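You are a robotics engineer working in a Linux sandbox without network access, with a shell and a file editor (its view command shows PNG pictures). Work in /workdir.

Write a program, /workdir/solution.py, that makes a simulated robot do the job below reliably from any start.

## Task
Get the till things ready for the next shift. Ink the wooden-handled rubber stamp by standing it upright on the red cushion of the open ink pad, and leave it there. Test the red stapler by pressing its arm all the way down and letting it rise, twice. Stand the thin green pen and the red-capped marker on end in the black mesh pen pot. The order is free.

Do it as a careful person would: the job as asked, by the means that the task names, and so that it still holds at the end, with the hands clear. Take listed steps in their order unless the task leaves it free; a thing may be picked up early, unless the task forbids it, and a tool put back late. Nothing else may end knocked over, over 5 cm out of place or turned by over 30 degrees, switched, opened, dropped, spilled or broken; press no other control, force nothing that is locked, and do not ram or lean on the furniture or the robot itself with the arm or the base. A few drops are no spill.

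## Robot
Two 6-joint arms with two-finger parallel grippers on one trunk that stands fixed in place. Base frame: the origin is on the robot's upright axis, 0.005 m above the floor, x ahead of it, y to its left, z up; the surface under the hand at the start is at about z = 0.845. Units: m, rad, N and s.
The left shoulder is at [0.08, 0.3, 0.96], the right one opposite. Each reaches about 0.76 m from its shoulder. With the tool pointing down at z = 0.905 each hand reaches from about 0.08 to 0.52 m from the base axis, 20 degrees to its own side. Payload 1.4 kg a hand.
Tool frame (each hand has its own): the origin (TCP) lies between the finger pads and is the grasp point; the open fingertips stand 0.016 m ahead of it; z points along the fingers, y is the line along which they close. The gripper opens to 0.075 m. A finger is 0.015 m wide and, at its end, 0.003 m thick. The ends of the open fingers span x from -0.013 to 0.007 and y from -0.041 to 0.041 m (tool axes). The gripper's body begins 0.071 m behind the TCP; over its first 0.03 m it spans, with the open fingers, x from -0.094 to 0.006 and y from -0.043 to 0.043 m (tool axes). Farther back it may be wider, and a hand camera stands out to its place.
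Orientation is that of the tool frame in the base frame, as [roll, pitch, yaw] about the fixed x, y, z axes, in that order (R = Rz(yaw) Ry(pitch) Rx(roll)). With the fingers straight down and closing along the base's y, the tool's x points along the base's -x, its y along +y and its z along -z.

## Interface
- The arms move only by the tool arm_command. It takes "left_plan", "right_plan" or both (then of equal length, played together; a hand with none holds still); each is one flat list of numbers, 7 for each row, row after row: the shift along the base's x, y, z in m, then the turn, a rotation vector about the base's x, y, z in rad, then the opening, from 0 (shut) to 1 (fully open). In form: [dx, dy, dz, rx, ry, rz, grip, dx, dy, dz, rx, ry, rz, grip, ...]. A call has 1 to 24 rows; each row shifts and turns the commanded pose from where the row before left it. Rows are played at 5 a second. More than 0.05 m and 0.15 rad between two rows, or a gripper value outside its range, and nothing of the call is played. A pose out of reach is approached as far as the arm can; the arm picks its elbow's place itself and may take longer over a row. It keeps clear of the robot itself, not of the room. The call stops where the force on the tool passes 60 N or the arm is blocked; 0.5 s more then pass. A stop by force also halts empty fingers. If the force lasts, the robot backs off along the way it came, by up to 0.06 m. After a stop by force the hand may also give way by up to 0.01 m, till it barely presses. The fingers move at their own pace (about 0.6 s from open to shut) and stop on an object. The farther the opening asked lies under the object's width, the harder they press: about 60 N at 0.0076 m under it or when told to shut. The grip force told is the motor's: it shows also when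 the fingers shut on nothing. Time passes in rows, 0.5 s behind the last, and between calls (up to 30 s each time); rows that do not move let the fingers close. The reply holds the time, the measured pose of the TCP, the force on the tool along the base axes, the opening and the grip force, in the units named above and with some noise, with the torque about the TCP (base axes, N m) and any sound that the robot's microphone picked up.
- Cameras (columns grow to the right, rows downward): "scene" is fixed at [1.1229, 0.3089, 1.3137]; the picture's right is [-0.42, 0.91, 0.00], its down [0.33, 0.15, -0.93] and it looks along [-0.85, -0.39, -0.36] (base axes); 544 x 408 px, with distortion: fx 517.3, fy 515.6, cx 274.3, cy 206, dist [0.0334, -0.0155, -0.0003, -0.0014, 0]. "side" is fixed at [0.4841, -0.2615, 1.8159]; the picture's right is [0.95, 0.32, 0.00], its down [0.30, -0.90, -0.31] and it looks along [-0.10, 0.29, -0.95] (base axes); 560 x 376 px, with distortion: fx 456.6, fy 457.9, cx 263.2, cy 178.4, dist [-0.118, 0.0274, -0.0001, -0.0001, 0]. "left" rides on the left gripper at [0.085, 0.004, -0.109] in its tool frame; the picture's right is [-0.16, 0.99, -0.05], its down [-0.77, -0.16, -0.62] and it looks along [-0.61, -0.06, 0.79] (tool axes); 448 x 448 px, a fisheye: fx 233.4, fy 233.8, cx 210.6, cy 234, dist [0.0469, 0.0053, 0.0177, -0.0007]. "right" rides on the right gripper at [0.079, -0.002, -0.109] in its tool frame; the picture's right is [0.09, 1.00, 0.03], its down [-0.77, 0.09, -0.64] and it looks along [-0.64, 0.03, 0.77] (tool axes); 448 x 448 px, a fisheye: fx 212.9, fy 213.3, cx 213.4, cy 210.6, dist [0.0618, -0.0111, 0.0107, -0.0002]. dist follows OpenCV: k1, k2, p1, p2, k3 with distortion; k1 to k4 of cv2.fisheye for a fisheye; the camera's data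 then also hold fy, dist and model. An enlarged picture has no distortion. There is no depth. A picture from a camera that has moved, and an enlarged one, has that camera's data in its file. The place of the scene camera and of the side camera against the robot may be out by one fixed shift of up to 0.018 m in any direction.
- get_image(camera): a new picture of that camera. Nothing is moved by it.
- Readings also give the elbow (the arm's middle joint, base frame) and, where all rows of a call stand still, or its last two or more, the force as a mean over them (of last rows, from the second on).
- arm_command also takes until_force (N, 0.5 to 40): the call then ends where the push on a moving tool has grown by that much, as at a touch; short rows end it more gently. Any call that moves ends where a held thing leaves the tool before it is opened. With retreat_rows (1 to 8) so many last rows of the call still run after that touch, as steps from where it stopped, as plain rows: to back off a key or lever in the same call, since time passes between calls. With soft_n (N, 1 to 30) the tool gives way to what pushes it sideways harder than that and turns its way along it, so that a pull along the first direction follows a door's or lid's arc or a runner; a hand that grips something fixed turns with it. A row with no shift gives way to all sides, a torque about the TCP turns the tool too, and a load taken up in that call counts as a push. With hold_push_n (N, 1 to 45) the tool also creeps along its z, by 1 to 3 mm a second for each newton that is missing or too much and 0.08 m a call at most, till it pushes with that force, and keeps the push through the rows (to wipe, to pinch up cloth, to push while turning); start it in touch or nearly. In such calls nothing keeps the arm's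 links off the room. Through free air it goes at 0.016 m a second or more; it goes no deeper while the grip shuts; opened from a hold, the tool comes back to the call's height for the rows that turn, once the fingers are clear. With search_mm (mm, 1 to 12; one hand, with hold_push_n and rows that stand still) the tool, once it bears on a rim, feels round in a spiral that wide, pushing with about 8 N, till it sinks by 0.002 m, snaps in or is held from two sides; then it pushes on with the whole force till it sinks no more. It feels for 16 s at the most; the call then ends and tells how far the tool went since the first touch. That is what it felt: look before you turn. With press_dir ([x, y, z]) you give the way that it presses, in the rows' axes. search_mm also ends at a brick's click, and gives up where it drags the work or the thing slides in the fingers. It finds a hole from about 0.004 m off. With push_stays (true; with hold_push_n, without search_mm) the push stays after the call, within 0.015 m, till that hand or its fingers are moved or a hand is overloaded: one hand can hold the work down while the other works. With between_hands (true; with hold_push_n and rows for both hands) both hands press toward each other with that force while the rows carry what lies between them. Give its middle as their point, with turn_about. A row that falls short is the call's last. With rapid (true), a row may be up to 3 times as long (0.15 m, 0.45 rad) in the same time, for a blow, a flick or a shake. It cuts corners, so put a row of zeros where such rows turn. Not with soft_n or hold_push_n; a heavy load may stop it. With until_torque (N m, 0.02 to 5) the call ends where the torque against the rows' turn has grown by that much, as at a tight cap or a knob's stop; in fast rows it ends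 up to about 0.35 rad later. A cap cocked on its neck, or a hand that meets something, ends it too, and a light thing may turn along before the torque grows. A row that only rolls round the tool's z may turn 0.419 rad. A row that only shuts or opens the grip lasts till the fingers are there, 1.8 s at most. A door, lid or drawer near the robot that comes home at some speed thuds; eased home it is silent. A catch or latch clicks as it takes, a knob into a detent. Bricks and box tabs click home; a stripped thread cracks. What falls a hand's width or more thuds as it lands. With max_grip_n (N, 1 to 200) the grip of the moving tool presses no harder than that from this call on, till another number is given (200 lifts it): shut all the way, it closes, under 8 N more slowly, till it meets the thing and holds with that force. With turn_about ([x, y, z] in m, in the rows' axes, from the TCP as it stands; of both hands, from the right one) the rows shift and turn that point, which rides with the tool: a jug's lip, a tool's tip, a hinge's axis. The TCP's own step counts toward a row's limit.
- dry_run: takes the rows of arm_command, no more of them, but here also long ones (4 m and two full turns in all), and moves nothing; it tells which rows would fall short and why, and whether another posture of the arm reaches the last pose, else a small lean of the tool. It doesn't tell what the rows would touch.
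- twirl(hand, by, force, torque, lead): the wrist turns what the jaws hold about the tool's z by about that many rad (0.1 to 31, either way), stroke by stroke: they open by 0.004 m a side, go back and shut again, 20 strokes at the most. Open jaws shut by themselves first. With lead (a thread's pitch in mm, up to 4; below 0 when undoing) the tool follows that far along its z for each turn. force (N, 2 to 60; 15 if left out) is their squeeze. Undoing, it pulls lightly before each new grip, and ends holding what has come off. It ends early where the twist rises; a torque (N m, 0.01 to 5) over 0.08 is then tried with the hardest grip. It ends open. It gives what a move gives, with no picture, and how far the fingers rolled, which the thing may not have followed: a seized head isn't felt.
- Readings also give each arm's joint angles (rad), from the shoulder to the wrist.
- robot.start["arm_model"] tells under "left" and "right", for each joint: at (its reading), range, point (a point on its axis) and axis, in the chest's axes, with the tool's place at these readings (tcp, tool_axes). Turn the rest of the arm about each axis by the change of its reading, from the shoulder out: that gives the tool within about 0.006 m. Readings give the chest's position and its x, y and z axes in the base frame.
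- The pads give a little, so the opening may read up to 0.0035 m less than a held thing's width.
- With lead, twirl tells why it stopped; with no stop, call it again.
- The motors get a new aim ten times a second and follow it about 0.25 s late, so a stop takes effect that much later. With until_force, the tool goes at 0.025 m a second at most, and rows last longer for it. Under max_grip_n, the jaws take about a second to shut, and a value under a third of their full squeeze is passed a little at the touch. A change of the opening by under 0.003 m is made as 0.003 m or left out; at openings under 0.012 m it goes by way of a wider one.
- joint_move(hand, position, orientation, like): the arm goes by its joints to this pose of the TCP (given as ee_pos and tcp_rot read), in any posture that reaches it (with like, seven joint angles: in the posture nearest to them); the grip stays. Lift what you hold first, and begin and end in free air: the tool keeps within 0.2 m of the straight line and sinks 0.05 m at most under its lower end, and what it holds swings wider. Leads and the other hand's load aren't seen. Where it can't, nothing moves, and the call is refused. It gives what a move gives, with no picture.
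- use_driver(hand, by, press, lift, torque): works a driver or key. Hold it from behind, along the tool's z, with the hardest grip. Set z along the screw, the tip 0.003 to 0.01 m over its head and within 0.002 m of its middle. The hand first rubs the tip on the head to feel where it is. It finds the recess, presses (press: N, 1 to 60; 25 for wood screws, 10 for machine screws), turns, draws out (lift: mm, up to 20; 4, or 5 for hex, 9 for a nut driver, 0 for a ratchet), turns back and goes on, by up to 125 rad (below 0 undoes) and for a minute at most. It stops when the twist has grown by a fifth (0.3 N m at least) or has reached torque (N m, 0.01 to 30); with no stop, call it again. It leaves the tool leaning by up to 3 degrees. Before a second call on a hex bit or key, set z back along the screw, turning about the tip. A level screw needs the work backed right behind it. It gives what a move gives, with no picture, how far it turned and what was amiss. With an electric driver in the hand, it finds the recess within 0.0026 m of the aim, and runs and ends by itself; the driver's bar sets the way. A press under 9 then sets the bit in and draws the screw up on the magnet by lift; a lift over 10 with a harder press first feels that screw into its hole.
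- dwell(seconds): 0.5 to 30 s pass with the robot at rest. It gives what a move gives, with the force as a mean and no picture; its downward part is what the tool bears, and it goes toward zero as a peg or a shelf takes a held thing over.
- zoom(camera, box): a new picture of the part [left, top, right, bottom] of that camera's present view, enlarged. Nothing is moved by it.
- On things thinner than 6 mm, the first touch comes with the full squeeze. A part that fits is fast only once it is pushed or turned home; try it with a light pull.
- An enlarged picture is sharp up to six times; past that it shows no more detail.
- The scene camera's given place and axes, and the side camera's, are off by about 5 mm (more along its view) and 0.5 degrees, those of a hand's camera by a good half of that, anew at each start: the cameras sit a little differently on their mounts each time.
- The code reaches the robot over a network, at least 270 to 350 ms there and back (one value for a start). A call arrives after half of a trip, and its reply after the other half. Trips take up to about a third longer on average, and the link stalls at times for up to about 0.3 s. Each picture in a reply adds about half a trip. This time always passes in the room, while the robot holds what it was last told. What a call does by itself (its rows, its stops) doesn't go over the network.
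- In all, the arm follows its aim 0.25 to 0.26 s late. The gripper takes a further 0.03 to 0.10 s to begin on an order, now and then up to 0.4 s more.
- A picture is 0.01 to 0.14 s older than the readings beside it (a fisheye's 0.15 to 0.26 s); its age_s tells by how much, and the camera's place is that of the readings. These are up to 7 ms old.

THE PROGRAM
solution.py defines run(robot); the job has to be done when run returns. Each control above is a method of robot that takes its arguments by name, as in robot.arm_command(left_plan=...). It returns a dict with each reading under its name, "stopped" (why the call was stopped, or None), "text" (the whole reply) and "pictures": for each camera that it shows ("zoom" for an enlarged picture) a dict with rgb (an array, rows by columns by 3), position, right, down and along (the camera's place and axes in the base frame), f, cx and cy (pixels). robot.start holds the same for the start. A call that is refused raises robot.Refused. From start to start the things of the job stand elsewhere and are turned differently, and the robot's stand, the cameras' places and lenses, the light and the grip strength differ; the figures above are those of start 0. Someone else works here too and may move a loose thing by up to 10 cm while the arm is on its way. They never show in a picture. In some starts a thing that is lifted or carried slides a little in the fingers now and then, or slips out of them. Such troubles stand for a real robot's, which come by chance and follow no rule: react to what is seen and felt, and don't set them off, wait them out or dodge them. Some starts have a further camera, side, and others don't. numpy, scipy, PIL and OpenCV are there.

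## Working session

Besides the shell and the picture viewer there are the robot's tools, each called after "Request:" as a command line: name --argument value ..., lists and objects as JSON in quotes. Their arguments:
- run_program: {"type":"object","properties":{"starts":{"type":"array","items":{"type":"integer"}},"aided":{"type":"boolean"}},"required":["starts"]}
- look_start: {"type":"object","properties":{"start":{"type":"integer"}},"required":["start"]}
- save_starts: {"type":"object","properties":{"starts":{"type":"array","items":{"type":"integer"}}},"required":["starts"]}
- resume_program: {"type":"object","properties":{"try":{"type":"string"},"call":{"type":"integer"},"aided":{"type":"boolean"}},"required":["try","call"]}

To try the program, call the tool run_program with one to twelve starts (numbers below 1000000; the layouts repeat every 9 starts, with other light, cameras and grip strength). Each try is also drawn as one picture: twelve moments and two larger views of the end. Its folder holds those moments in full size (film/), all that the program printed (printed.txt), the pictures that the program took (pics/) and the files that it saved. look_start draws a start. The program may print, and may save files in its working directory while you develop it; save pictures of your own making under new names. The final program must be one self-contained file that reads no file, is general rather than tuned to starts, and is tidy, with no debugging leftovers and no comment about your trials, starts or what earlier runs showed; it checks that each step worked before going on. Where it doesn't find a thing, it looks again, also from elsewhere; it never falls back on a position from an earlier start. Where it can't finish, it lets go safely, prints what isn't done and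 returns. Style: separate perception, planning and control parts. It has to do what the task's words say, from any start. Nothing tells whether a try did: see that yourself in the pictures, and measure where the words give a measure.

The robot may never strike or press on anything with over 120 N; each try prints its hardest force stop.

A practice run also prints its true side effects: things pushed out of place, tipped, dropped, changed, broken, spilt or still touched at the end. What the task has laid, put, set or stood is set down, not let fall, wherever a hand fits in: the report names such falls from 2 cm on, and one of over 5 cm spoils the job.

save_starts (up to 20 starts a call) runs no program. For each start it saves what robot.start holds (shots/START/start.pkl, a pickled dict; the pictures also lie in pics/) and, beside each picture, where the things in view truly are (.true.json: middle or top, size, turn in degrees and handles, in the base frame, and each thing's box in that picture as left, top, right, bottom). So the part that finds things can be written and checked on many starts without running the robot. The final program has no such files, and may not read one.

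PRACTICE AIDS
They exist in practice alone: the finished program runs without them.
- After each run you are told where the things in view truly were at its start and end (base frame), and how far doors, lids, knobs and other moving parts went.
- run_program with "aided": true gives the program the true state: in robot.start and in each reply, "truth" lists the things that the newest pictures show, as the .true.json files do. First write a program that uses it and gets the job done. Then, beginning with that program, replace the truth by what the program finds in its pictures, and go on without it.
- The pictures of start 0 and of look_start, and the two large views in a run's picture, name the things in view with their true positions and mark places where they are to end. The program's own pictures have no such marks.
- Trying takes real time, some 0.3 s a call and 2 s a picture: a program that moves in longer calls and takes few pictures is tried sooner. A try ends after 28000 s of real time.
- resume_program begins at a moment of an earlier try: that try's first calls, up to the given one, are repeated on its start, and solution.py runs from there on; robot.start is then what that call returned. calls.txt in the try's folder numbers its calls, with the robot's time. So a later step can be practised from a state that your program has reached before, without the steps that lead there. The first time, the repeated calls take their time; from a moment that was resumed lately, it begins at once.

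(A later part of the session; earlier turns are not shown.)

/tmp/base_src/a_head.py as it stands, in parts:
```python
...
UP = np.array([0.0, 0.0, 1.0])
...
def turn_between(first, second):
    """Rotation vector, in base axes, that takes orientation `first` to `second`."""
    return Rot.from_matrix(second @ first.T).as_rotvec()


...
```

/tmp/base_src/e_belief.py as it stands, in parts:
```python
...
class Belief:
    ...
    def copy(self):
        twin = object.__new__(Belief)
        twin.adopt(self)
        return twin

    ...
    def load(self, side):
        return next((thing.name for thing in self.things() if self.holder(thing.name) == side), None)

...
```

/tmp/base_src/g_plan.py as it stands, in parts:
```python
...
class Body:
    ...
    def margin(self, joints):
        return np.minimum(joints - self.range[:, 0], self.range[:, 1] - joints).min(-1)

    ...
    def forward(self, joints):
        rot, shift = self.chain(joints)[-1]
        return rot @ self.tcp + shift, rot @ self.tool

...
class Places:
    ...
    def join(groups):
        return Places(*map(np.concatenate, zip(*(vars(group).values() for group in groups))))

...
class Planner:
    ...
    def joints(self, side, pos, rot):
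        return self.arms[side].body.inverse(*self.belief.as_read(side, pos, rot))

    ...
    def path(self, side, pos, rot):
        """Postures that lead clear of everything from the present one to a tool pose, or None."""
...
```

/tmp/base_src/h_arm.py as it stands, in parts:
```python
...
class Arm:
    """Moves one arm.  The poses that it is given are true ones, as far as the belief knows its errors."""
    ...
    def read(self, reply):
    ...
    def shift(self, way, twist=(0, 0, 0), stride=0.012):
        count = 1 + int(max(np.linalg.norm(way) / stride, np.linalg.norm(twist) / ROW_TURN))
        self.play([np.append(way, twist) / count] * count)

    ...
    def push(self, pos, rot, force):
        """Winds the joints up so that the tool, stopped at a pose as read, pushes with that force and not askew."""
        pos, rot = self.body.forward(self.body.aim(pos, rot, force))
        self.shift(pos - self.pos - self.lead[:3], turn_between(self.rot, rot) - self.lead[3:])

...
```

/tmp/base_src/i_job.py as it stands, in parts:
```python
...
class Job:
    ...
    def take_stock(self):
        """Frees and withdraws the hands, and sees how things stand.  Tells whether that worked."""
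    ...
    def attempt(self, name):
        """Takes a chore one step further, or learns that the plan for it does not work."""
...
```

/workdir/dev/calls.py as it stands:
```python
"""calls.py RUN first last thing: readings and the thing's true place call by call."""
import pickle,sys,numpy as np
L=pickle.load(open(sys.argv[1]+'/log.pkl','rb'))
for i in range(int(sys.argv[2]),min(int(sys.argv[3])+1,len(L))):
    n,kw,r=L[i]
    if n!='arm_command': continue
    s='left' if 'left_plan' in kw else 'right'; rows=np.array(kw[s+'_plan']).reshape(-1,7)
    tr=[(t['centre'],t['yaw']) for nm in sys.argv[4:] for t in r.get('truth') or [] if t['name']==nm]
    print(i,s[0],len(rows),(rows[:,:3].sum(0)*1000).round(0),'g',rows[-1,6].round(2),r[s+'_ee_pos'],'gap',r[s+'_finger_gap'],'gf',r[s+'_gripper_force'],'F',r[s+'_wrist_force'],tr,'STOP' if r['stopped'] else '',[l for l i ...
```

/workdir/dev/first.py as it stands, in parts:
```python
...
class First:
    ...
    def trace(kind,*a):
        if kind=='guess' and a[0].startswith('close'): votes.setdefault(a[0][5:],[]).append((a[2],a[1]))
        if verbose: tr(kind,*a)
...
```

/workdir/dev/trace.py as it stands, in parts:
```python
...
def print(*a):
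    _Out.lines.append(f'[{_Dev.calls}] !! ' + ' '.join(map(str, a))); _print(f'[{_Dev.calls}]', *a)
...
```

Request:
run_program --starts '[304,305]'

```text
start 304: the program ran to its end; ended at 592 s after 384 calls; force stops 0; side effects: none; picture: runs/029_start304/film.png
truly, at the start (base frame, m): rubber stamp middle [0.665, 0.028, 0.899], turned -105.0 degrees; ink pad top [0.569, 0.185, 0.874], turned -72.0 degrees; pen middle [0.519, -0.059, 0.865], turned -92.0 degrees; pen pot middle [0.665, -0.194, 0.908], turned -81.0 degrees; stapler arm middle [0.473, 0.056, 0.9], turned to -0.0 degrees (shut 0.0, open 9.0); marker pen middle [0.526, -0.182, 0.869], turned -5.0 degrees; ink pad middle [0.604, 0.196, 0.868], turned -72.0 degrees; stapler middle [0.472, 0.055, 0.875], turned 62.0 degrees; front blue clip middle [0.524, -0.507, 0.915], turned to 160.0 degrees (shut 0.0, open 160.0); stapled receipt bundle middle [0.652, -0.479, 0.875], turned -112.0 degrees; clear plastic box middle [0.629, -0.543, 0.901], turned -109.0 degrees; back blue clip middle [0.735, -0.579, 0.915], turned to 160.0 degrees (shut 0.0, open 160.0)
truly, at the end (base frame, m): rubber stamp middle [0.572, 0.185, 0.913], turned -73.0 degrees; ink pad top [0.569, 0.185, 0.874], turned -72.0 degrees; pen middle [0.671, -0.194, 0.922], turned 7.0 degrees; pen pot middle [0.665, -0.194, 0.908], turned -81.0 degrees; stapler arm middle [0.473, 0.056, 0.9], turned to -0.0 degrees (shut 0.0, open 9.0); marker pen middle [0.669, -0.174, 0.93], turned 90.0 degrees; front blue clip middle [0.524, -0.507, 0.915], turned to 160.0 degrees (shut 0.0, open 160.0); ink pad middle [0.604, 0.196, 0.868], turned -72.0 degrees; stapler middle [0.472, 0.055, 0.875], turned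 62.0 degrees; stapled receipt bundle middle [0.652, -0.479, 0.875], turned -112.0 degrees; clear plastic box middle [0.629, -0.543, 0.901], turned -109.0 degrees
truly, parts that move: stapler arm turns from 0 (shut) to 9 (open) degrees: -0 at the start, -0 to 9 on the way, -0 at the end; front blue clip turns from 0 (shut) to 160 (open) degrees: 160 at the start, 160 to 160 on the way, 160 at the end; back blue clip turns from 0 (shut) to 160 (open) degrees: 160 at the start, 160 to 160 on the way, 160 at the end; printer feed button slides from 0 (shut) to 3 (open) mm: -0 at the start, -0 to -0 on the way, -0 at the end; printer lid turns from 0 (shut) to 95 (open) degrees: -0 at the start, -0 to -0 on the way, -0 at the end; left bar cupboard door turns from 0 (shut) to 108 (open) degrees: 0 at the start, 0 to 0 on the way, 0 at the end
[231] Setback in standing the marker in the pot: the marker is no longer where it was
[384] All done.
[384] cpu 148 calls 384 robot time 591.6

start 305: the program ran to its end; ended at 675 s after 448 calls; force stops 0; side effects: none; picture: runs/029_start305/film.png
truly, at the start (base frame, m): rubber stamp middle [0.596, -0.013, 0.887], turned -101.0 degrees; ink pad top [0.551, 0.132, 0.862], turned -78.0 degrees; pen middle [0.449, -0.062, 0.853], turned -106.0 degrees; pen pot middle [0.586, -0.205, 0.899], turned -100.0 degrees; stapler arm middle [0.41, 0.058, 0.887], turned to -0.0 degrees (shut 0.0, open 9.0); marker pen middle [0.442, -0.191, 0.858], turned 1.0 degrees; stapled receipt bundle middle [0.418, -0.497, 0.864], turned -54.0 degrees; stapler middle [0.409, 0.057, 0.864], turned 37.0 degrees; back blue clip middle [0.547, -0.48, 0.903], turned to 160.0 degrees (shut 0.0, open 160.0); ink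 pad middle [0.586, 0.139, 0.856], turned -78.0 degrees; clear plastic box middle [0.46, -0.55, 0.889], turned -51.0 degrees; front blue clip middle [0.372, -0.62, 0.903], turned to 160.0 degrees (shut 0.0, open 160.0); voucher card middle [0.72, -0.17, 0.849], turned -80.0 degrees
truly, at the end (base frame, m): rubber stamp middle [0.556, 0.131, 0.901], turned -78.0 degrees; ink pad top [0.551, 0.132, 0.862], turned -78.0 degrees; pen middle [0.593, -0.208, 0.913], turned -8.0 degrees; pen pot middle [0.586, -0.205, 0.899], turned -100.0 degrees; stapler arm middle [0.41, 0.058, 0.887], turned to -0.0 degrees (shut 0.0, open 9.0); marker pen middle [0.589, -0.185, 0.923], turned 33.0 degrees; stapled receipt bundle middle [0.418, -0.497, 0.864], turned -54.0 degrees; back blue clip middle [0.547, -0.48, 0.903], turned to 160.0 degrees (shut 0.0, open 160.0); clear plastic box middle [0.46, -0.55, 0.889], turned -51.0 degrees; stapler middle [0.409, 0.057, 0.864], turned 37.0 degrees; front blue clip middle [0.372, -0.62, 0.903], turned to 160.0 degrees (shut 0.0, open 160.0); ink pad middle [0.586, 0.139, 0.856], turned -78.0 degrees; voucher card middle [0.72, -0.17, 0.849], turned -80.0 degrees
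truly, parts that move: stapler arm turns from 0 (shut) to 9 (open) degrees: -0 at the start, -0 to 9 on the way, -0 at the end; back blue clip turns from 0 (shut) to 160 (open) degrees: 160 at the start, 160 to 160 on the way, 160 at the end; front blue clip turns from 0 (shut) to 160 (open) degrees: 160 at the start, 160 to 160 on the way, 160 at the end; printer feed button slides from 0 (shut) to 3 (open) mm: -0 at the start, -0 to -0 on the way, -0 at the end; left bar cupboard door turns from 0 (shut) to 108 (open) degrees: 0 at the start, 0 to 0 on the way, 0 at the end
[179] Setback in standing the pen in the pot: the pen does not show in the fingers
[214] Setback in standing the pen in the pot: the pen is no longer where it was
[448] All done.
[448] cpu 170 calls 448 robot time 675.1
```

```bash
cd /workdir && grep "press \|step\|stapler touched\|plan stapler" runs/029_start304/trace.txt | head -50 | cut -c1-150; python dev/calls.py runs/029_start304 36 85; grep -n "HARDEST_PUSH\|STAPLER_TRAVEL" src/*.py; sed -n 150,330p runs/028_start304/calls.txt | awk '{printf "%s:%s%s ", $1,$2,substr($4,1,1)}'
```

```text
[22 t50] plan stapler 0.206 left [-0.048  0.003  0.069] 0.165 None
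[37 t71] step 16.1087 12.1087 13.7 [-1.647  0.206  0.   ] [6.9, -4.4, 2.2]
[37 t71] stapler touched 0.0024
[38 t72] press 5.0 [-1.8  1.  -2.5] [8.8, -5.1, 7.4]
[39 t73] press 10.0 [-2.3  1.1 -3.2] [4.1, -2.7, 10.1]
[40 t74] press 15.0 [-2.6  1.5 -5.4] [0.2, -0.7, 12.8]
[41 t76] press 20.0 [ -4.2   0.8 -10. ] [-0.9, 1.6, 15.2]
[42 t77] press 25.0 [ -5.    1.  -14.2] [-3.0, 1.6, 19.4]
[43 t78] press 30.0 [ -6.8   1.4 -20. ] [1.8, -1.2, 26.2]
[44 t80] press 35.0 [ -7.7   1.8 -28.4] [3.5, -2.5, 32.3]
[45 t81] press 40.0 [ -7.6   2.7 -32.3] [1.9, -3.3, 38.2]
[46 t83] press 45.0 [ -8.8   2.3 -33.2] [3.5, -2.3, 45.2]
[47 t84] press 50.0 [ -9.3   1.8 -34.5] [1.0, -1.0, 48.1]
[58 t99] step 17.5294 13.5294 8.9 [2.143 1.965 0.   ] [0.2, -1.8, 2.1]
[59 t100] step 8.581 5.0 7.6 [-1.546  1.663  0.   ] [3.8, -2.4, 2.8]
[59 t100] stapler touched 0.0009
[60 t102] press 5.0 [ 0.1  0.6 -1.1] [-8.2, 3.3, 2.9]
[61 t103] press 10.0 [-0.3  0.7 -2.2] [-5.4, 2.9, 8.4]
[62 t104] press 15.0 [-1.2 -0.6 -7.3] [4.1, -2.6, 17.8]
[63 t106] press 20.0 [ -2.3   0.  -12.4] [1.0, -0.6, 20.7]
[64 t107] press 25.0 [ -3.7   0.1 -17.2] [0.2, -1.4, 25.6]
[65 t109] press 30.0 [ -5.5   0.4 -25.9] [1.4, -1.9, 29.8]
[66 t110] press 35.0 [ -6.    0.4 -30.3] [1.5, -0.9, 37.3]
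[67 t111] press 40.0 [ -6.6   0.8 -31.3] [4.0, -3.6, 43.6]
[68 t113] press 45.0 [ -7.2   0.9 -32.6] [-5.0, 2.8, 45.4]
[99 t160] step 24.5117 14.0 7.5 [-0.452  0.846  0.   ] [6.3, -3.5, 0.6]
[100 t162] step 16.9565 12.9565 14.5 [-2.288  1.184  0.   ] [0.5, -0.6, -0.5]
[101 t162] step 2.3876 5.0 4.3 [-0.032  0.832  0.   ] [5.5, -1.8, 0.7]
[119 t183] step 21.0255 14.0 3.2 [ 0.048 -0.557  0.   ] [-0.1, -0.4, 0.9]
[120 t184] step 17.7483 13.7483 12.3 [-0.662 -0.228  0.   ] [-1.4, -0.1, 1.3]
[121 t185] step 5.3911 5.0 4.3 [ 0.531 -0.38   0.   ] [-1.3, 0.5, 1.6]
[122 t186] step 1.0676 5.0 0.2 [-0.172 -0.301  0.   ] [-0.7, -0.2, 2.6]
[123 t187] step 0.8286 10.0 0.9 [-2.077 -0.037  0.   ] [-0.4, -0.9, 1.3]
[124 t189] step 0.101 15.0 1.2 [-0.981 -0.062  0.   ] [1.6, -0.1, 3.8]
[159 t240] step 23.4827 14.0 12.6 [ 0.029 -0.961  0.   ] [-2.1, -0.7, 0.8]
[160 t241] step 10.8214 6.8214 6.9 [-0.371 -1.008  0.   ] [-1.2, -0.4, 2.6]
[161 t242] step 3.8842 5.0 0.4 [ 0.129 -0.976  0.   ] [-3.4, -1.8, 3.6]
[162 t243] step 3.4789 10.0 0.8 [-0.071 -0.671  0.   ] [-8.1, -1.8, 2.9]
[163 t244] step 3.0657 15.0 0.7 [ 0.329 -0.96   0.   ] [-1.1, -0.8, 4.1]
[164 t245] step 3.1615 20.0 1.0 [-0.071  0.144  0.   ] [-3.9, -0.7, 5.1]
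[188 t278] step 113.4662 14.0 20.4726 [ 0.75  -1.374 -0.092] [-8.5, -0.4, -4.6]
[189 t279] step 93.0953 14.0 21.58 [-2.577 -0.248  0.316] [9.1, 2.2, 2.3]
[190 t281] step 71.6779 14.0 9.363 [-1.978  0.592  0.243] [6.4, 1.5, 1.5]
[191 t282] step 62.4509 14.0 15.7727 [-1.53   1.026  0.188] [7.6, 2.1, 0.0]
[192 t283] step 46.7693 14.0 10.4827 [ 0.339  1.349 -0.042] [7.0, 1.5, 1.4]
[193 t284] step 36.3409 14.0 15.2921 [-0.562  1.062  0.069] [6.2, 1.1, 0.2]
[194 t286] step 21.1128 14.0 11.7573 [-0.072  1.678  0.009] [0.4, -0.3, 0.2]
[195 t287] step 9.4079 5.4079 2.2707 [ 0.375  0.192 -0.046] [7.9, 1.9, 1.7]
[196 t288] step 7.1539 5.0 4.0433 [-0.04   1.596  0.005] [5.6, 1.5, 1.6]
[197 t289] step 3.1299 5.0 4.4142 [ 0.024  0.201 -0.003] [1.3, -0.6, 0.6]
37 l 2 [ -1.   0. -12.] g 0.0 [0.448, 0.0159, 0.9356] gap 0.0 gf 23.2 F [6.9, -4.4, 2.2] []  []
38 l 2 [ -6.   7. -19.] g 0.0 [0.4462, 0.0169, 0.9331] gap 0.0 gf 23.1 F [8.8, -5.1, 7.4] []  []
39 l 2 [ -7.   8. -21.] g 0.0 [0.4457, 0.017, 0.9324] gap 0.0 gf 23.2 F [4.1, -2.7, 10.1] []  []
40 l 2 [ -7.   8. -18.] g 0.0 [0.4454, 0.0174, 0.9302] gap 0.0 gf 23.2 F [0.2, -0.7, 12.8] []  []
41 l 2 [ -8.   9. -18.] g 0.0 [0.4438, 0.0167, 0.9256] gap 0.0 gf 23.9 F [-0.9, 1.6, 15.2] []  []
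42 l 2 [-10.   9. -20.] g 0.0 [0.443, 0.0169, 0.9214] gap 0.0 gf 23.3 F [-3.0, 1.6, 19.4] []  []
43 l 2 [-10.  10. -18.] g 0.0 [0.4412, 0.0173, 0.9156] gap 0.0 gf 23.4 F [1.8, -1.2, 26.2] []  []
44 l 3 [-11.  11. -19.] g 0.0 [0.4403, 0.0177, 0.9072] gap 0.0 gf 23.2 F [3.5, -2.5, 32.3] []  []
45 l 3 [-13.  12. -20.] g 0.0 [0.4404, 0.0186, 0.9033] gap 0.0 gf 23.3 F [1.9, -3.3, 38.2] []  ['heard: thud']
46 l 2 [-12.  11. -15.] g 0.0 [0.4392, 0.0182, 0.9024] gap 0.0 gf 23.0 F [3.5, -2.3, 45.2] []  []
47 l 2 [-12.  11. -11.] g 0.0 [0.4387, 0.0177, 0.9011] gap 0.0 gf 23.4 F [1.0, -1.0, 48.1] []  []
48 l 6 [ 35. -32.  37.] g 0.0 [0.4403, 0.0185, 0.9051] gap 0.0 gf 22.8 F [-4.3, 4.0, 28.5] []  []
49 l 5 [ 23. -21.  41.] g 0.0 [0.4423, 0.0175, 0.9185] gap 0.0 gf 23.2 F [-2.5, 1.7, 21.7] []  []
50 l 4 [ 18. -18.  40.] g 0.0 [0.4457, 0.0172, 0.9297] gap 0.0 gf 23.3 F [0.1, 0.0, 12.1] []  []
51 l 4 [ 14. -16.  38.] g 0.0 [0.4462, 0.017, 0.9332] gap 0.0 gf 23.1 F [-0.2, 0.2, 3.2] []  []
52 l 4 [ 6. -7. 37.] g 0.0 [0.4446, 0.0148, 0.955] gap 0.0 gf 23.4 F [-7.3, 4.7, -3.5] []  []
53 l 1 [ 3.  1. -5.] g 0.0 [0.446, 0.0147, 0.9551] gap 0.0 gf 23.2 F [-10.8, 5.5, -4.7] []  []
54 l 1 [ 2.  1. -5.] g 0.0 [0.4478, 0.0146, 0.9504] gap 0.0 gf 23.0 F [-5.1, 1.2, -0.4] []  []
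58 l 2 [  2.   1. -14.] g 0.0 [0.4515, 0.0149, 0.9415] gap 0.0 gf 22.9 F [0.2, -1.8, 2.1] []  []
59 l 1 [-1.  1. -5.] g 0.0 [0.4515, 0.0158, 0.9339] gap 0.0 gf 23.5 F [3.8, -2.4, 2.8] []  []
60 l 2 [ -6.   7. -19.] g 0.0 [0.4516, 0.0164, 0.9328] gap 0.0 gf 23.0 F [-8.2, 3.3, 2.9] []  []
61 l 2 [ -7.   8. -19.] g 0.0 [0.4512, 0.0165, 0.9317] gap 0.0 gf 23.4 F [-5.4, 2.9, 8.4] []  []
62 l 2 [ -8.   8. -19.] g 0.0 [0.4503, 0.0152, 0.9266] gap 0.0 gf 23.9 F [4.1, -2.6, 17.8] []  []
63 l 3 [ -9.   9. -22.] g 0.0 [0.4492, 0.0158, 0.9215] gap 0.0 gf 23.1 F [1.0, -0.6, 20.7] []  []
64 l 3 [-10.  10. -20.] g 0.0 [0.4478, 0.0159, 0.9167] gap 0.0 gf 22.8 F [0.2, -1.4, 25.6] []  []
65 l 3 [-11.  10. -19.] g 0.0 [0.446, 0.0162, 0.908] gap 0.0 gf 23.3 F [1.4, -1.9, 29.8] []  []
66 l 3 [-13.  11. -22.] g 0.0 [0.4455, 0.0162, 0.9036] gap 0.0 gf 23.8 F [1.5, -0.9, 37.3] []  ['heard: thud']
67 l 2 [-12.  11. -16.] g 0.0 [0.4449, 0.0166, 0.9026] gap 0.0 gf 23.6 F [4.0, -3.6, 43.6] []  []
68 l 2 [-12.  11. -12.] g 0.0 [0.4443, 0.0167, 0.9013] gap 0.0 gf 23.1 F [-5.0, 2.8, 45.4] []  []
69 l 6 [ 35. -32.  41.] g 0.0 [0.4455, 0.0161, 0.9056] gap 0.0 gf 23.2 F [-4.8, 3.0, 30.1] []  []
70 l 5 [ 22. -21.  43.] g 0.0 [0.4489, 0.0151, 0.9209] gap 0.0 gf 23.6 F [-3.8, 1.7, 21.0] []  []
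71 l 5 [ 18. -18.  44.] g 0.0 [0.4509, 0.0156, 0.9307] gap 0.0 gf 23.1 F [-4.7, 3.1, 9.5] []  []
72 l 5 [ 14. -15.  56.] g 0.0 [0.4506, 0.017, 0.9449] gap 0.0 gf 22.9 F [-8.6, 5.8, -3.9] []  []
76 l 4 [ 0.  0. 40.] g 0.0 [0.4508, 0.0192, 0.9873] gap 0.0 gf 23.1 F [-0.8, 0.2, -1.2] []  []
77 l 10 [-71. 163. 106.] g 0.0 [0.3791, 0.1783, 1.0872] gap 0.0 gf 22.7 F [4.6, -3.3, 4.5] []  []
78 l 2 [0. 0. 0.] g 1.0 [0.3789, 0.1778, 1.087] gap 0.075 gf 0.1 F [0.1, -0.4, 0.0] []  []
79 r 7 [ -2. 135.   3.] g 1.0 [0.3809, -0.1878, 1.0888] gap 0.075 gf 0.1 F [0.3, 0.8, 1.4] []  []
84 l 7 [  2. 147.   8.] g 1.0 [0.3861, 0.3281, 1.0982] gap 0.075 gf 0.1 F [3.9, -1.6, 2.3] []  []
85 r 7 [   3. -136.   -0.] g 1.0 [0.3882, -0.3192, 1.0906] gap 0.075 gf 0.1 F [3.0, 0.8, 3.1] []  []
src/g_plan.py:187:STAPLER_TRAVEL = 0.018
src/g_plan.py:188:HARDEST_PUSH = 52.0
src/g_plan.py:477:                margin = body.margin(body.aim(*deepest, -HARDEST_PUSH * UP))
src/h_arm.py:142:            while not bottomed(2) and len(depths) < 16 and np.linalg.norm(self.force) < HARDEST_PUSH:
src/i_job.py:107:            if not arm.press(STAPLER_TRAVEL * stapler.size):
150:263.4a 151:263.8g 152:264.8z 153:265.3z 154:269.1a 155:270.8a 156:271.2g 157:272.1z 158:272.6z 159:274.8a 160:275.8a 161:277.1a 162:277.5g 163:278.3z 164:278.9z 165:281.1a 166:282.2a 167:283.4a 168:284.9a 169:286.4a 170:287.9a 171:289.5a 172:291.0a 173:292.5a 174:293.9a 175:295.7a 176:298.4a 177:300.3a 178:302.2a 179:303.9a 180:308.0a 181:309.1a 182:310.1a 183:312.0a 184:316.3a 185:318.2a 186:320.5a 187:321.0g 188:321.5g 189:322.1g 190:323.1g 191:328.6a 192:331.0a 193:335.5a 194:335.9g 195:336.7z 196:337.2z 197:339.4a 198:339.8g 199:340.6z 200:341.1z 201:342.9a 202:343.4g 203:344.2z 204:344.8z 205:346.6a 206:347.8a 207:348.8a 208:349.9a 209:350.2g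 210:351.1z 211:351.6z 212:354.7a 213:356.2a 214:357.4a 215:357.8g 216:358.6z 217:359.3z 218:363.2a 219:363.6g 220:364.5z 221:365.1z 222:365.9g 223:366.9z 224:367.4z 225:369.4a 226:370.4a 227:371.6a 228:372.8a 229:374.1a 230:375.2a 231:376.2a 232:377.3a 233:378.4a 234:379.8a 235:380.2g 236:381.1z 237:381.7z 238:383.1g 239:384.0z 240:384.5z 241:386.3a 242:387.7a 243:389.6a 244:390.9a 245:393.8a 246:395.3a 247:397.7a 248:398.1g 249:398.6g 250:399.2g 251:400.2g 252:406.1a 253:408.4a 254:414.2a 255:414.5g 256:415.6z 257:416.2z 258:419.2a 259:420.9a 260:421.2g 261:422.1z 262:422.6z 263:424.5a 264:424.9g 265:425.7z 266:426.2z 267:428.2a 268:429.4a 269:430.4a 270:431.5a 271:432.5a 272:433.6a 273:434.9a 274:435.3g 275:436.2z 276:436.7z 277:439.7a 278:441.2a 279:442.3a 280:442.6g 281:443.5z 282:444.0z 283:449.3a 284:450.8a 285:452.7a 286:456.4a 287:458.1a 288:460.4a 289:460.8g 290:461.3g 291:461.9g 292:462.8g 293:466.3z 294:466.9z 295:475.5z 296:476.1z 297:479.2a 298:481.5a 299:489.1a 300:489.4g 301:490.5z 302:491.0z 303:493.8a 304:495.5a 305:495.8g 306:496.7z 307:497.3z 308:499.4a 309:500.4a 310:501.5a 311:501.8g 312:502.7z 313:503.2z 314:505.3a 315:506.6a 316:507.7a 317:508.8a 318:509.9a 319:510.9a 320:512.0a 321:513.2a 322:514.5a 323:514.9g 324:515.7z 325:516.2z 326:518.8a 327:519.9a 328:521.0a 329:522.1a 330:523.2a 
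```

```bash
cd /workdir && sed -n 1,140p src/g_*.py; grep -n "def press" -A32 src/g_*.py
```

```text
# ======================================================================================================
# Planning: the arm and the room
# ======================================================================================================

FULL_GAP, FINGERTIP = 0.075, 0.016
FINGER = np.array([(1, 2, 12, 4), (-6, 2, 4, 5), (0, 3, -6, 6), (-16, 3, -8, 6), (-1, 6, -24, 8), (-30, 5, -28, 8),
                   (-5, 11, -52, 13), (-55, 8, -50, 12), (-80, 8, -56, 12)]) / 1000
TIP, TIP_RADIUS = FINGER[0, :3] * [1, 0, 1], FINGER[0, 3]
PALM = np.array([(x, y, -84, 18) for x in (-10, -44, -78) for y in (-48, -16, 16, 48)]) / 1000
WRIST = np.array([(-44, 0, -120, 34), (-44, 0, -166, 42), (-44, 0, -205, 42)]) / 1000
JOINT_STIFFNESS = np.array([80, 80, 80, 10, 10, 10])    # N m per rad


def fingers(gap):
    """Both fingers as balls (x, y, z, radius) in the tool frame."""
    finger = FINGER + [0, gap / 2, 0, 0]
    return finger, finger * [1, -1, 1, 1]


def carried(balls, pos, rot):
    """Balls that are fixed to the tool, in the base frame."""
    return np.column_stack([pos + balls[:, :3] @ rot.T, balls[:, 3]])


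def tool_rot(heading, pitch):
    """The tool pointing down, then swung outward by `pitch` and turned to `heading`."""
    return turn(heading * UP) @ turn([0, -pitch, 0]) @ np.diag([-1.0, 1.0, -1.0])


class Body:
    """Model of one arm: a base yaw, three parallel pitches, a wrist yaw and a roll, and its hand."""

    def __init__(self, start, side):
        model = start["arm_model"][side]
        chest, axes = np.array(start["chest position"]), np.array(start["chest axes"])
        self.real = [i for i, axis in enumerate(model["axis"]) if np.linalg.norm(axis) > 0.5]
        self.at, self.range = np.array(model["at"])[self.real], np.array(model["range"])[self.real]
        self.point = p = np.array(model["point"])[self.real] @ axes + chest
        self.axis = a = unit(np.array(model["axis"])[self.real] @ axes)
        self.tcp = np.array(model["tcp"]) @ axes + chest
        self.tool = Rot.from_matrix((np.array(model["tool_axes"]) @ axes).T).as_matrix()
        wrist = p[5] + a[5] * ((p[4] - p[5]) @ a[5])
        self.wrist_in_tool = self.tool.T @ (wrist - self.tcp)
        self.base = p[0] * FLAT
        self.shoulder = np.linalg.norm((p[1] - p[0])[:2]), p[1][2]
        self.lengths = [np.linalg.norm(b - c) for b, c in ((p[2], p[1]), (p[3], p[2]), (wrist, p[3]))]
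        sway_axis = np.cross(wrist - p[3], np.cross(UP, wrist - self.base))
        self.sign = np.sign([a[0][2], 1, 1, 1, a[4] @ sway_axis, a[5] @ self.tool[:, 2]])
        self.offset = self.at - self.sign * self.angles(self.tcp, self.tool)[0]
        lens = start["pictures"][side]
        self.camera = self.tool.T @ (lens["position"] - 0.011 * np.array(lens["along"]) - self.tcp)

    def angles(self, pos, rot):
        """Geometric joint angles for tool poses, and how far the arm is from its full stretch."""
        wrist = pos + rot @ self.wrist_in_tool - self.base
        yaw = np.arctan2(wrist[..., 1], wrist[..., 0])
        c, s = np.cos(yaw)[..., None], np.sin(yaw)[..., None]
        out, left = c * rot[..., 0, :] + s * rot[..., 1, :], c * rot[..., 1, :] - s * rot[..., 0, :]
        pitch = np.arctan2(out[..., 2], -rot[..., 2, 2])
        sway, roll = np.arcsin(np.clip(left[..., 2], -1, 1)), np.arctan2(left[..., 0], left[..., 1])
        upper, fore, neck = self.lengths
        r = np.hypot(wrist[..., 0], wrist[..., 1]) - neck * np.sin(pitch) - self.shoulder[0]
        z = wrist[..., 2] + neck * np.cos(pitch) - self.shoulder[1]
        span = np.hypot(r, z)
        bend = np.arccos(np.clip((span ** 2 - upper ** 2 - fore ** 2) / (2 * upper * fore), -1, 1))
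        lean = np.arctan2(r, z) - np.arctan2(fore * np.sin(bend), upper + fore * np.cos(bend))
        return np.stack([yaw, lean, bend, -pitch - lean - bend, sway, roll], -1), upper + fore - span

    def inverse(self, pos, rot):
        """Joint readings for tool poses, and their margin (about rad) to the nearest limit."""
        angles, slack = self.angles(pos, rot)
        joints = self.offset + self.sign * angles
        return joints, np.minimum(self.margin(joints), 12 * slack)

    def margin(self, joints):
        return np.minimum(joints - self.range[:, 0], self.range[:, 1] - joints).min(-1)

    def chain(self, joints):
        """The rigid motion (turn, shift) of each link from the model's posture."""
        rot, shift, motions = np.eye(3), np.zeros(3), []
        for point, axis, angle in zip(self.point, self.axis, np.moveaxis(joints - self.at, -1, 0)):
            step = turn(np.multiply.outer(angle, axis))
            shift = shift + (rot @ (point - step @ point)[..., None])[..., 0]
            rot = rot @ step
            motions.append((rot, shift))
        return motions

    def forward(self, joints):
        rot, shift = self.chain(joints)[-1]
        return rot @ self.tcp + shift, rot @ self.tool

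    def aim(self, pos, rot, force):
        """The joint aims at which the soft joints, held at a tool pose, push with just that force."""
        joints = self.inverse(pos, rot)[0]
        torques = [(link @ axis) @ np.cross(pos - link @ point - shift, force)
                   for (link, shift), point, axis in zip(self.chain(joints), self.point, self.axis)]
        return joints + torques / JOINT_STIFFNESS

    def wrist_axes(self, pos, rot):
        pitch = unit(np.cross(UP, pos + rot @ self.wrist_in_tool - self.base))
        return np.stack([pitch, unit(np.cross(pitch, rot[..., 2])), rot[..., 2]], -1)

    def pieces(self, gap):
        """The hand as groups of balls in the tool frame: fingers, palm, wrist, camera."""
        stalk = np.linspace([-0.01, 0, -0.12, 0.008], [*self.camera, 0.008], 6)
        return [*fingers(gap), PALM, WRIST, np.vstack([stalk, [*self.camera, 0.017]])]

    def links(self, joints):
        """Upper arm, forearm and wrist as pairs of balls in the base frame."""
        places = [rot @ point + shift for (rot, shift), point in zip(self.chain(joints), self.point)]
        return [np.array([[*places[k], 0.05], [*places[k + 1], 0.05]]) for k in (1, 2, 3)]


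def thing_balls(thing):
    """A thing that is carried, as balls in the base frame."""
    if thing.name == "stamp":
        balls = [(x, y, 0.009, 0.01) for x in (-0.022, 0, 0.022) for y in (-0.007, 0.007)]
        balls += [(0, 0, 0.023, 0.009), (0, 0, 0.038, 0.009), (*KNOB, KNOB_WIDTH / 2)]
    else:
        half, radius = thing.shape.points[:, 0].max(), thing.shape.rest
        balls = [(x, 0, 0, radius) for x in np.linspace(radius - half, half - radius, 12)]
    balls = np.array(balls)
    return np.column_stack([thing.place(balls[:, :3]), balls[:, 3] * thing.size])


def outside(corners, points):
    """How far points lie outside the convex hull of `corners`, seen from above."""
    hull = cv2.convexHull(np.float32(corners)[:, :2].copy())[:, 0]
    normals = unit((np.roll(hull, -1, axis=0) - hull)[:, ::-1] * [1, -1])
    return (points[..., :2] @ normals.T - (hull * normals).sum(1)).max(-1)


class Room:
    """What an arm has to keep clear of."""

    def __init__(self, counter, things, seen_area, other_hand):
        self.counter, self.things, self.seen_area, self.other_hand = counter, things, seen_area, other_hand

    def to_things(self, points):
462:    def press(self):
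463-        """The best way to put the shut fingertips on the front of the stapler's arm."""
464-        stapler, plans = self.belief.thing("stapler"), []
465-        for side in SIDES:
466-            body, grasps = self.arms[side].body, []
467-            out = stapler.place(STAPLER_PRESS) - body.base
468-            for pitch, roll in itertools.product(range(0, 41, 4), range(-90, 91, 15)):
469-                rot = tool_rot(np.arctan2(out[1], out[0]), pitch * DEG) @ turn(roll * DEG * UP)
470-                rot = stapler.rot.T @ rot
471-                cost = ((pitch - 10) / 20) ** 2 + 0.3 * (roll / 90) ** 2
472-                grasps.append(Grasp(STAPLER_PRESS * stapler.size - rot @ [0.002, 0, FINGERTIP], rot, 0, cost, slack=0))
473-            pos, rot = map(np.array, zip(*(grasp.on(stapler) for grasp in grasps)))
474-            costs = self.pose_costs(side, pos - 0.02 * UP, rot, (HOVER + 0.02) * UP, 0.0, self.room(side, "stapler"))
475-            for k in np.flatnonzero(costs < np.inf):
476-                deepest = self.belief.as_read(side, pos[k] - 0.03 * UP, rot[k])
477-                margin = body.margin(body.aim(*deepest, -HARDEST_PUSH * UP))
478-                cost = costs[k] + grasps[k].cost + 2 * shortfall(margin, 0.1) + self.grudge(side, "stapler", grasps[k])
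479-                plans.append(Plan(cost, side, grasps[k]))
480-        return min(plans, key=lambda plan: plan.cost, default=None)
481-
482-    def station(self, side, inward, reach):
483-        """A tool pose high over the counter, from which the hand's camera overlooks it."""
484-        base = self.arms[side].body.base
485-        heading = -np.sign(base[1]) * inward * DEG
486-        pos = base + [reach * np.cos(heading), reach * np.sin(heading), self.belief.counter + 0.23]
487-        return pos, tool_rot(heading, 38 * DEG)
488-
489-    def near(self, side, pos, rot):
490-        """A tool pose at that place, swung outward or inward only as far as the arm needs."""
491-        swings = np.array(sorted(range(-60, 61, 2), key=abs)) * DEG
492-        rots = turn(np.outer(swings, self.arms[side].body.wrist_axes(pos, rot)[:, 0])) @ rot
493-        return pos, rots[np.minimum(self.joints(side, pos, rots)[1], 0.03).argmax()]
494-
```

```bash
cd /workdir && cat > dev/presses.py <<'EOF'
"""presses.py RUN...: each press, step by step."""
import pickle,sys,re,numpy as np,os
for d in sys.argv[1:]:
    if not os.path.exists(d+'/trace.txt'): continue
    L=pickle.load(open(d+'/log.pkl','rb')); P=[]
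    for l in open(d+'/trace.txt'):
        m=re.match(r'\[(\d+) t\d+\] press (\S+) \[(.*?)\] \[(.*?)\]',l)
        if not m: continue
        i=int(m[1]); f=float(m[2]); dz=-float(m[3].split()[2]); F=np.array(eval(m[4]))
        if f==5: P.append([])
        if P: P[-1].append((f,dz,np.linalg.norm(F),'thud' in L[i][2]['text'],'click' in L[i][2]['text']))
    for p in P:
        print(f"{d[5:]:15s}",len(p),' '.join(f"{dz:.1f}{'T' if t else ''}{'C' if c else ''}" for f,dz,F,t,c in p),f"F {p[-1][2]:.0f}")
EOF
python dev/presses.py runs/02[5-9]_* > /tmp/presses.txt; cat /tmp/presses.txt; python - <<'EOF'
import pickle,glob
for f in sorted(glob.glob('/workdir/runs/*/log.pkl')):
    try: L=pickle.load(open(f,'rb'))
    except Exception as e: continue
    for i,x in enumerate(L):
        try:
            if x[2].get('stopped') and 'held thing' not in x[2]['stopped']: print(f,i,x[2]['stopped'][:100])
        except Exception: pass
EOF
cat > solution.py <<'EOF'
def run(robot):
    print(robot.start["text"])
EOF
```

```text
025_start100    9 2.1 3.8 6.9 13.1 18.7 25.0 31.2T 32.5 33.6 F 43
025_start100    9 2.4 4.4 9.0 14.5 19.6 27.5 31.5T 32.6 33.7 F 43
025_start101    10 4.3 5.2 7.9 12.0 16.9 22.9 30.3 33.1T 34.2 35.1 F 52
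025_start101    9 1.2 2.2 6.0 11.8 15.9 23.2 29.2T 30.4 31.4 F 45
025_start102    9 2.5 4.0 6.9 10.6 15.8 21.4 29.8 32.0T 33.1 F 44
025_start102    9 3.6 4.4 7.8 13.1 17.8 24.3 32.2T 33.2 34.0 F 44
025_start103    9 1.0 1.9 6.6 10.6 16.2 23.7 27.4T 28.5 29.4 F 43
025_start103    9 1.7 2.6 6.4 11.2 15.6 22.1 27.3 28.7T 29.7 F 45
025_start104    10 0.5 1.4 5.0 8.0 12.3 17.6 22.8 27.0T 27.7 28.4 F 48
025_start104    9 0.5 2.7 5.7 9.6 14.7 21.1 25.3T 26.8 27.8 F 45
025_start105    9 4.5 5.6 8.4 13.5 18.6 23.7 31.5 33.3T 34.1 F 44
025_start105    9 3.6 5.4 9.3 13.4 19.5 27.5 31.7T 32.4 32.8 F 46
025_start106    9 1.7 3.2 6.3 11.3 18.4 27.0 31.2T 32.5 33.4 F 43
025_start106    9 1.2 2.4 6.0 12.1 18.0 26.7 30.4T 31.7 32.8 F 43
025_start107    10 5.8 8.6 11.2 14.5 18.6 24.5 31.6 34.6T 35.1 35.9 F 50
025_start107    9 7.3 8.5 11.4 14.8 19.7 27.3 32.6 34.1T 35.0 F 43
025_start108    9 4.5 6.4 10.2 14.3 19.0 24.1 31.2T 32.4 32.8 F 45
025_start108    9 0.5 2.9 5.5 10.0 14.9 20.1 26.3T 28.0 28.6 F 46
026_start10018  10 2.1 3.0 5.9 10.1 15.7 21.6 29.9 32.5T 33.5 34.2 F 50
026_start10018  9 5.3 7.1 11.4 16.6 22.7 29.9 34.7T 35.9 36.8 F 45
026_start1009   9 1.4 3.9 9.2 17.8 23.3T 27.6 30.4 31.7 32.5 F 45
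026_start1009   8 1.6 6.0 13.0 20.1 24.7T 30.1 31.2 32.1 F 40
026_start11019  8 1.8 4.4 9.2 17.4 23.3T 26.7 29.2 30.0 F 40
026_start11019  8 2.5 7.6 14.7 21.3 25.2T 30.5 31.5 32.0 F 41
026_start12020  9 1.6 2.4 5.7 10.3 14.8 20.5 25.5 27.9T 28.7 F 46
026_start12020  9 3.8 5.2 8.4 13.3 17.1 23.9 29.1 31.0T 32.0 F 45
026_start2010   9 3.8 6.8 10.2 17.3 23.2 27.3T 32.0 32.9 33.7 F 43
026_start2010   8 3.7 9.1 15.9 21.7 26.0T 31.4 32.6 33.1 F 43
026_start3011   10 2.9 4.8 7.2 11.1 15.9 21.3 26.5 29.7T 30.6 31.2 F 51
026_start3011   9 2.8 4.5 8.0 13.0 16.9 23.4 28.2 29.7T 30.3 F 47
026_start4012   9 0.9 1.8 5.3 9.3 15.5 23.4 29.9T 31.3 32.2 F 44
026_start4012   9 4.4 6.8 10.8 14.8 19.8 27.8 32.5T 34.1 34.8 F 47
026_start5013   9 2.0 3.8 6.7 10.7 14.8 22.0 27.0 29.2T 30.1 F 44
026_start5013   9 4.7 6.4 9.8 14.4 19.5 26.5 31.4T 32.3 33.1 F 47
026_start6014   9 3.4 5.7 8.1 13.1 17.1 22.8 31.0T 32.4 33.2 F 43
026_start6014   9 4.8 7.5 10.6 15.2 20.8 26.5 32.6T 33.7 34.9 F 44
026_start7015   9 4.1 5.5 8.7 13.9 19.8 24.8 32.9T 34.0 35.0 F 45
026_start7015   9 1.0 1.7 4.7 10.3 15.7 23.6 28.7T 30.0 30.6 F 46
026_start8016   10 1.5 2.3 5.6 8.5 14.4 19.3 27.0 29.9T 30.7 31.2 F 48
026_start8016   9 2.8 4.4 8.3 12.6 17.9 24.0 30.5T 31.7 32.4 F 45
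026_start9017   9 1.7 2.7 5.8 10.0 15.6 22.0 27.9T 28.7 29.4 F 45
026_start9017   9 4.0 5.6 9.3 13.4 19.3 27.1 30.3T 30.9 31.7 F 47
027_start201    9 3.3 5.8 9.2 13.8 19.0 25.4 32.5T 33.5 34.2 F 46
027_start201    9 5.2 7.2 11.4 17.3 22.3 30.2 34.1T 34.9 35.4 F 48
027_start202    9 3.9 5.4 10.2 14.5 20.4 27.4 30.6T 31.3 31.9 F 47
027_start202    9 5.7 6.6 10.4 15.3 19.1 25.6 31.9T 33.0 33.7 F 45
027_start203    10 4.8 6.2 8.9 13.3 17.0 21.7 28.0 31.3T 32.5 33.0 F 47
027_start203    9 5.4 7.0 10.6 14.5 18.5 24.3 29.9 32.3T 33.1 F 46
027_start204    9 1.4 3.4 6.7 11.4 17.2 24.9 29.1T 29.6 30.3 F 48
027_start204    9 4.2 5.9 8.9 13.4 18.2 25.8 32.0T 33.0 33.6 F 45
027_start205    9 1.8 2.9 5.3 10.7 16.5 23.5 30.2T 32.1 32.9 F 41
027_start205    9 0.7 2.5 7.0 12.2 18.2 26.3 29.9T 30.8 31.9 F 46
027_start206    10 6.0 7.3 10.0 14.3 16.8 23.4 29.5 32.8T 33.6 34.2 F 50
027_start206    9 3.7 4.9 7.9 12.3 17.1 25.0 29.7T 30.5 31.0 F 49
027_start207    9 5.3 7.1 11.6 16.4 21.5 27.8 32.2T 33.0 33.4 F 46
027_start207    10 2.8 5.0 8.7 12.4 17.4 22.5 29.4 32.2T 32.9 33.3 F 47
027_start208    9 6.2 11.0 16.6 22.0 27.6 35.4 40.8T 41.6 42.4 F 46
027_start208    9 8.8 11.3 14.4 21.5 28.0 35.8T 39.9 40.9 42.1 F 44
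027_start209    9 8.7 13.9 18.1 21.8 25.3 33.6 37.0T 38.1 38.7 F 46
027_start209    9 7.4 9.9 14.2 18.4 23.5 29.4 36.8T 38.0 38.9 F 43
027_start210    10 3.9 4.8 6.7 10.8 16.3 22.0 30.4 33.1T 34.3 34.8 F 50
027_start210    9 7.1 10.6 13.7 18.4 23.6 32.3 35.9T 36.6 37.4 F 46
027_start211    9 2.2 3.7 5.9 10.4 14.7 21.0 27.0 29.5T 30.3 F 42
027_start211    9 3.7 6.7 9.0 13.4 17.8 25.6 30.1T 31.2 32.2 F 45
027_start212    9 1.8 3.7 6.4 11.3 15.8 21.7 27.4T 28.2 28.8 F 45
027_start212    9 6.0 8.6 12.4 17.1 20.8 28.6 32.1T 33.0 33.7 F 45
029_start304    10 2.5 3.2 5.4 10.0 14.2 20.0 28.4 32.3T 33.2 34.5 F 48
029_start304    9 1.1 2.2 7.3 12.4 17.2 25.9 30.3T 31.3 32.6 F 46
029_start305    9 3.3 4.3 7.3 12.3 17.3 23.6 29.2T 30.3 30.8 F 46
029_start305    9 5.6 8.1 10.1 15.3 20.4 26.6T 32.1 32.7 33.6 F 47
/workdir/runs/008_start0/log.pkl 59 stopped in row 2 (left hand): the force on the tool changed by as much as was asked; the commanded p
/workdir/runs/008_start0/log.pkl 61 stopped in row 3 (left hand): the force on the tool changed by as much as was asked; the commanded p
/workdir/runs/008_start0/log.pkl 63 stopped in row 8 (left hand): the force on the tool changed by as much as was asked; the commanded p
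/workdir/runs/008_start3/log.pkl 59 stopped in row 2 (left hand): the force on the tool changed by as much as was asked; the commanded p
/workdir/runs/008_start3/log.pkl 61 stopped in row 2 (left hand): the force on the tool changed by as much as was asked; the commanded p
/workdir/runs/008_start3/log.pkl 63 stopped in row 8 (left hand): the force on the tool changed by as much as was asked; the commanded p
```

Request:
resume_program --try "028_start304" --call 47

```text
start 304: the program ran to its end; ended at 84 s after 0 calls; force stops 0; side effects: stapler arm is still touched; picture: runs/030_start304/film.png
truly, at the start (base frame, m): rubber stamp middle [0.665, 0.028, 0.899], turned -105.0 degrees; ink pad top [0.569, 0.185, 0.874], turned -72.0 degrees; pen middle [0.519, -0.059, 0.865], turned -92.0 degrees; pen pot middle [0.665, -0.194, 0.908], turned -81.0 degrees; stapler arm middle [0.473, 0.056, 0.9], turned to -0.0 degrees (shut 0.0, open 9.0); marker pen middle [0.526, -0.182, 0.869], turned -5.0 degrees; ink pad middle [0.604, 0.196, 0.868], turned -72.0 degrees; stapler middle [0.472, 0.055, 0.875], turned 62.0 degrees; front blue clip middle [0.524, -0.507, 0.915], turned to 160.0 degrees (shut 0.0, open 160.0); stapled receipt bundle middle [0.652, -0.479, 0.875], turned -112.0 degrees; clear plastic box middle [0.629, -0.543, 0.901], turned -109.0 degrees; back blue clip middle [0.735, -0.579, 0.915], turned to 160.0 degrees (shut 0.0, open 160.0)
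truly, at the end (base frame, m): rubber stamp middle [0.665, 0.028, 0.899], turned -105.0 degrees; ink pad top [0.569, 0.185, 0.874], turned -72.0 degrees; pen middle [0.519, -0.059, 0.865], turned -92.0 degrees; pen pot middle [0.665, -0.194, 0.908], turned -81.0 degrees; stapler arm middle [0.473, 0.056, 0.899], turned to 0.1 degrees (shut 0.0, open 9.0); marker pen middle [0.526, -0.182, 0.869], turned -5.0 degrees; stapler middle [0.472, 0.055, 0.875], turned 62.0 degrees; ink pad middle [0.604, 0.196, 0.868], turned -72.0 degrees; front blue clip middle [0.524, -0.507, 0.915], turned to 160.0 degrees (shut 0.0, open 160.0); stapled receipt bundle middle [0.652, -0.479, 0.875], turned -112.0 degrees; binder clip middle [0.837, -0.004, 0.869], turned -82.0 degrees; clear plastic box middle [0.629, -0.543, 0.901], turned -109.0 degrees; voucher card middle [0.816, -0.086, 0.86], turned -29.0 degrees
truly, parts that move: stapler arm turns from 0 (shut) to 9 (open) degrees: -0 at the start, -0 to 9 on the way, 0.1 at the end; front blue clip turns from 0 (shut) to 160 (open) degrees: 160 at the start, 160 to 160 on the way, 160 at the end; back blue clip turns from 0 (shut) to 160 (open) degrees: 160 at the start, 160 to 160 on the way, 160 at the end
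t: 84.2
left_ee_pos: [0.4483, 0.0155, 0.9296]
left_tcp_rot: [-2.892, 0.206, -2.944]
left_wrist_force: [-4.9, 5.3, 9.0]
left_torque: [-0.01, 0.04, -0.03]
left_finger_gap: 0.0
left_gripper_force: 23.2
left_joint angles: [0.555, 0.668, 0.0, 1.147, 1.009, 1.525, 0.735]
left_elbow: [0.2161, 0.2029, 1.167]
right_ee_pos: [0.3874, -0.3184, 1.0852]
right_tcp_rot: [3.129, 0.63, 3.051]
right_wrist_force: [0.7, 0.5, 0.3]
right_torque: [-0.02, 0.02, -0.03]
right_finger_gap: 0.075
right_gripper_force: 0.0
right_joint angles: [-0.056, -0.136, 0.0, 1.609, 1.04, 1.58, 0.028]
right_elbow: [0.0441, -0.2988, 1.222]
left joints allow a turn about the tool's z of: [2.793, -1.222]
chest position: [-0.0002, 0.0, 0.9599]
chest axes: [[1.0, 0.0, 0.0002], [0.0, 1.0, -0.0001], [-0.0002, 0.0001, 1.0]]
stops so far: 1
stopped in row 2 (left hand): the arm was blocked (hand on something outside); the commanded pose is now the measured one
```

```bash
cd /workdir && cat build.py && python build.py dev && python - <<'EOF'
s=open('solution.py').read()
s+='''

def _press(self, travel):
    start, rot, depth = self.pos, self.rot, 0.0
    for f in [5,10,15,20,25,30,35,40,42,44,46,48,50,52,54]:
        before = self.joints.copy()
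        aim = self.body.aim(start - depth * UP, rot, -f * UP)
        tp, tr = self.body.forward(aim)
        note = f"f {f} err {(aim - before).round(2)} lead {np.linalg.norm(tp - self.pos):.3f} {np.linalg.norm(turn_between(tr, self.rot)):.2f} margin {self.body.margin(aim):.2f}"
        try:
            self.push(start - depth * UP, rot, -f * UP)
        except Setback as e:
            print(self.side, last); print(self.side, note, "STOP", str(e)[:70])
            self.lead[:] = 0
            self.shift(0.02 * UP)
            return False
        depth = start[2] - self.pos[2]
        last = note + f" after {(aim - self.joints).round(2)} {np.linalg.norm(tp - self.pos):.3f} depth {depth*1000:.1f} F {self.force}"
        if np.linalg.norm(self.force) > 54: break
    print(self.side, last, "no stop")
    for f in (35, 20, 10): self.push(start - depth * f / 50 * UP, rot, -f * UP)
    self.push(start + 0.02 * UP, rot, 0 * UP)
    return False
Arm.press = _press
def _run(self):
    for _ in range(3):
        self.take_stock(); self.attempt("stapler")
Job.run = _run
'''
open('solution.py','w').write(s)
EOF
```

```text
import sys,glob,re
mode=sys.argv[1]; extra=[a for a in sys.argv[2:] if a.endswith('.py')]
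text='\n\n\n'.join(open(f).read().strip('\n') for f in sorted(glob.glob('/workdir/src/?_*.py')))+'\n'
if mode=='final':
    text=re.sub(r'(?m)^\s*TRACE\(.*\n','',text)
else:
    text+=''.join('\n'+open(f).read() for f in extra)+f"\nNO_SIDE = {mode=='noside'}\n"+open('/workdir/dev/trace.py').read()
open('/workdir/solution.py','w').write(text)
compile(text,'solution.py','exec'); print(len(text.splitlines()),'lines')
1975 lines
```

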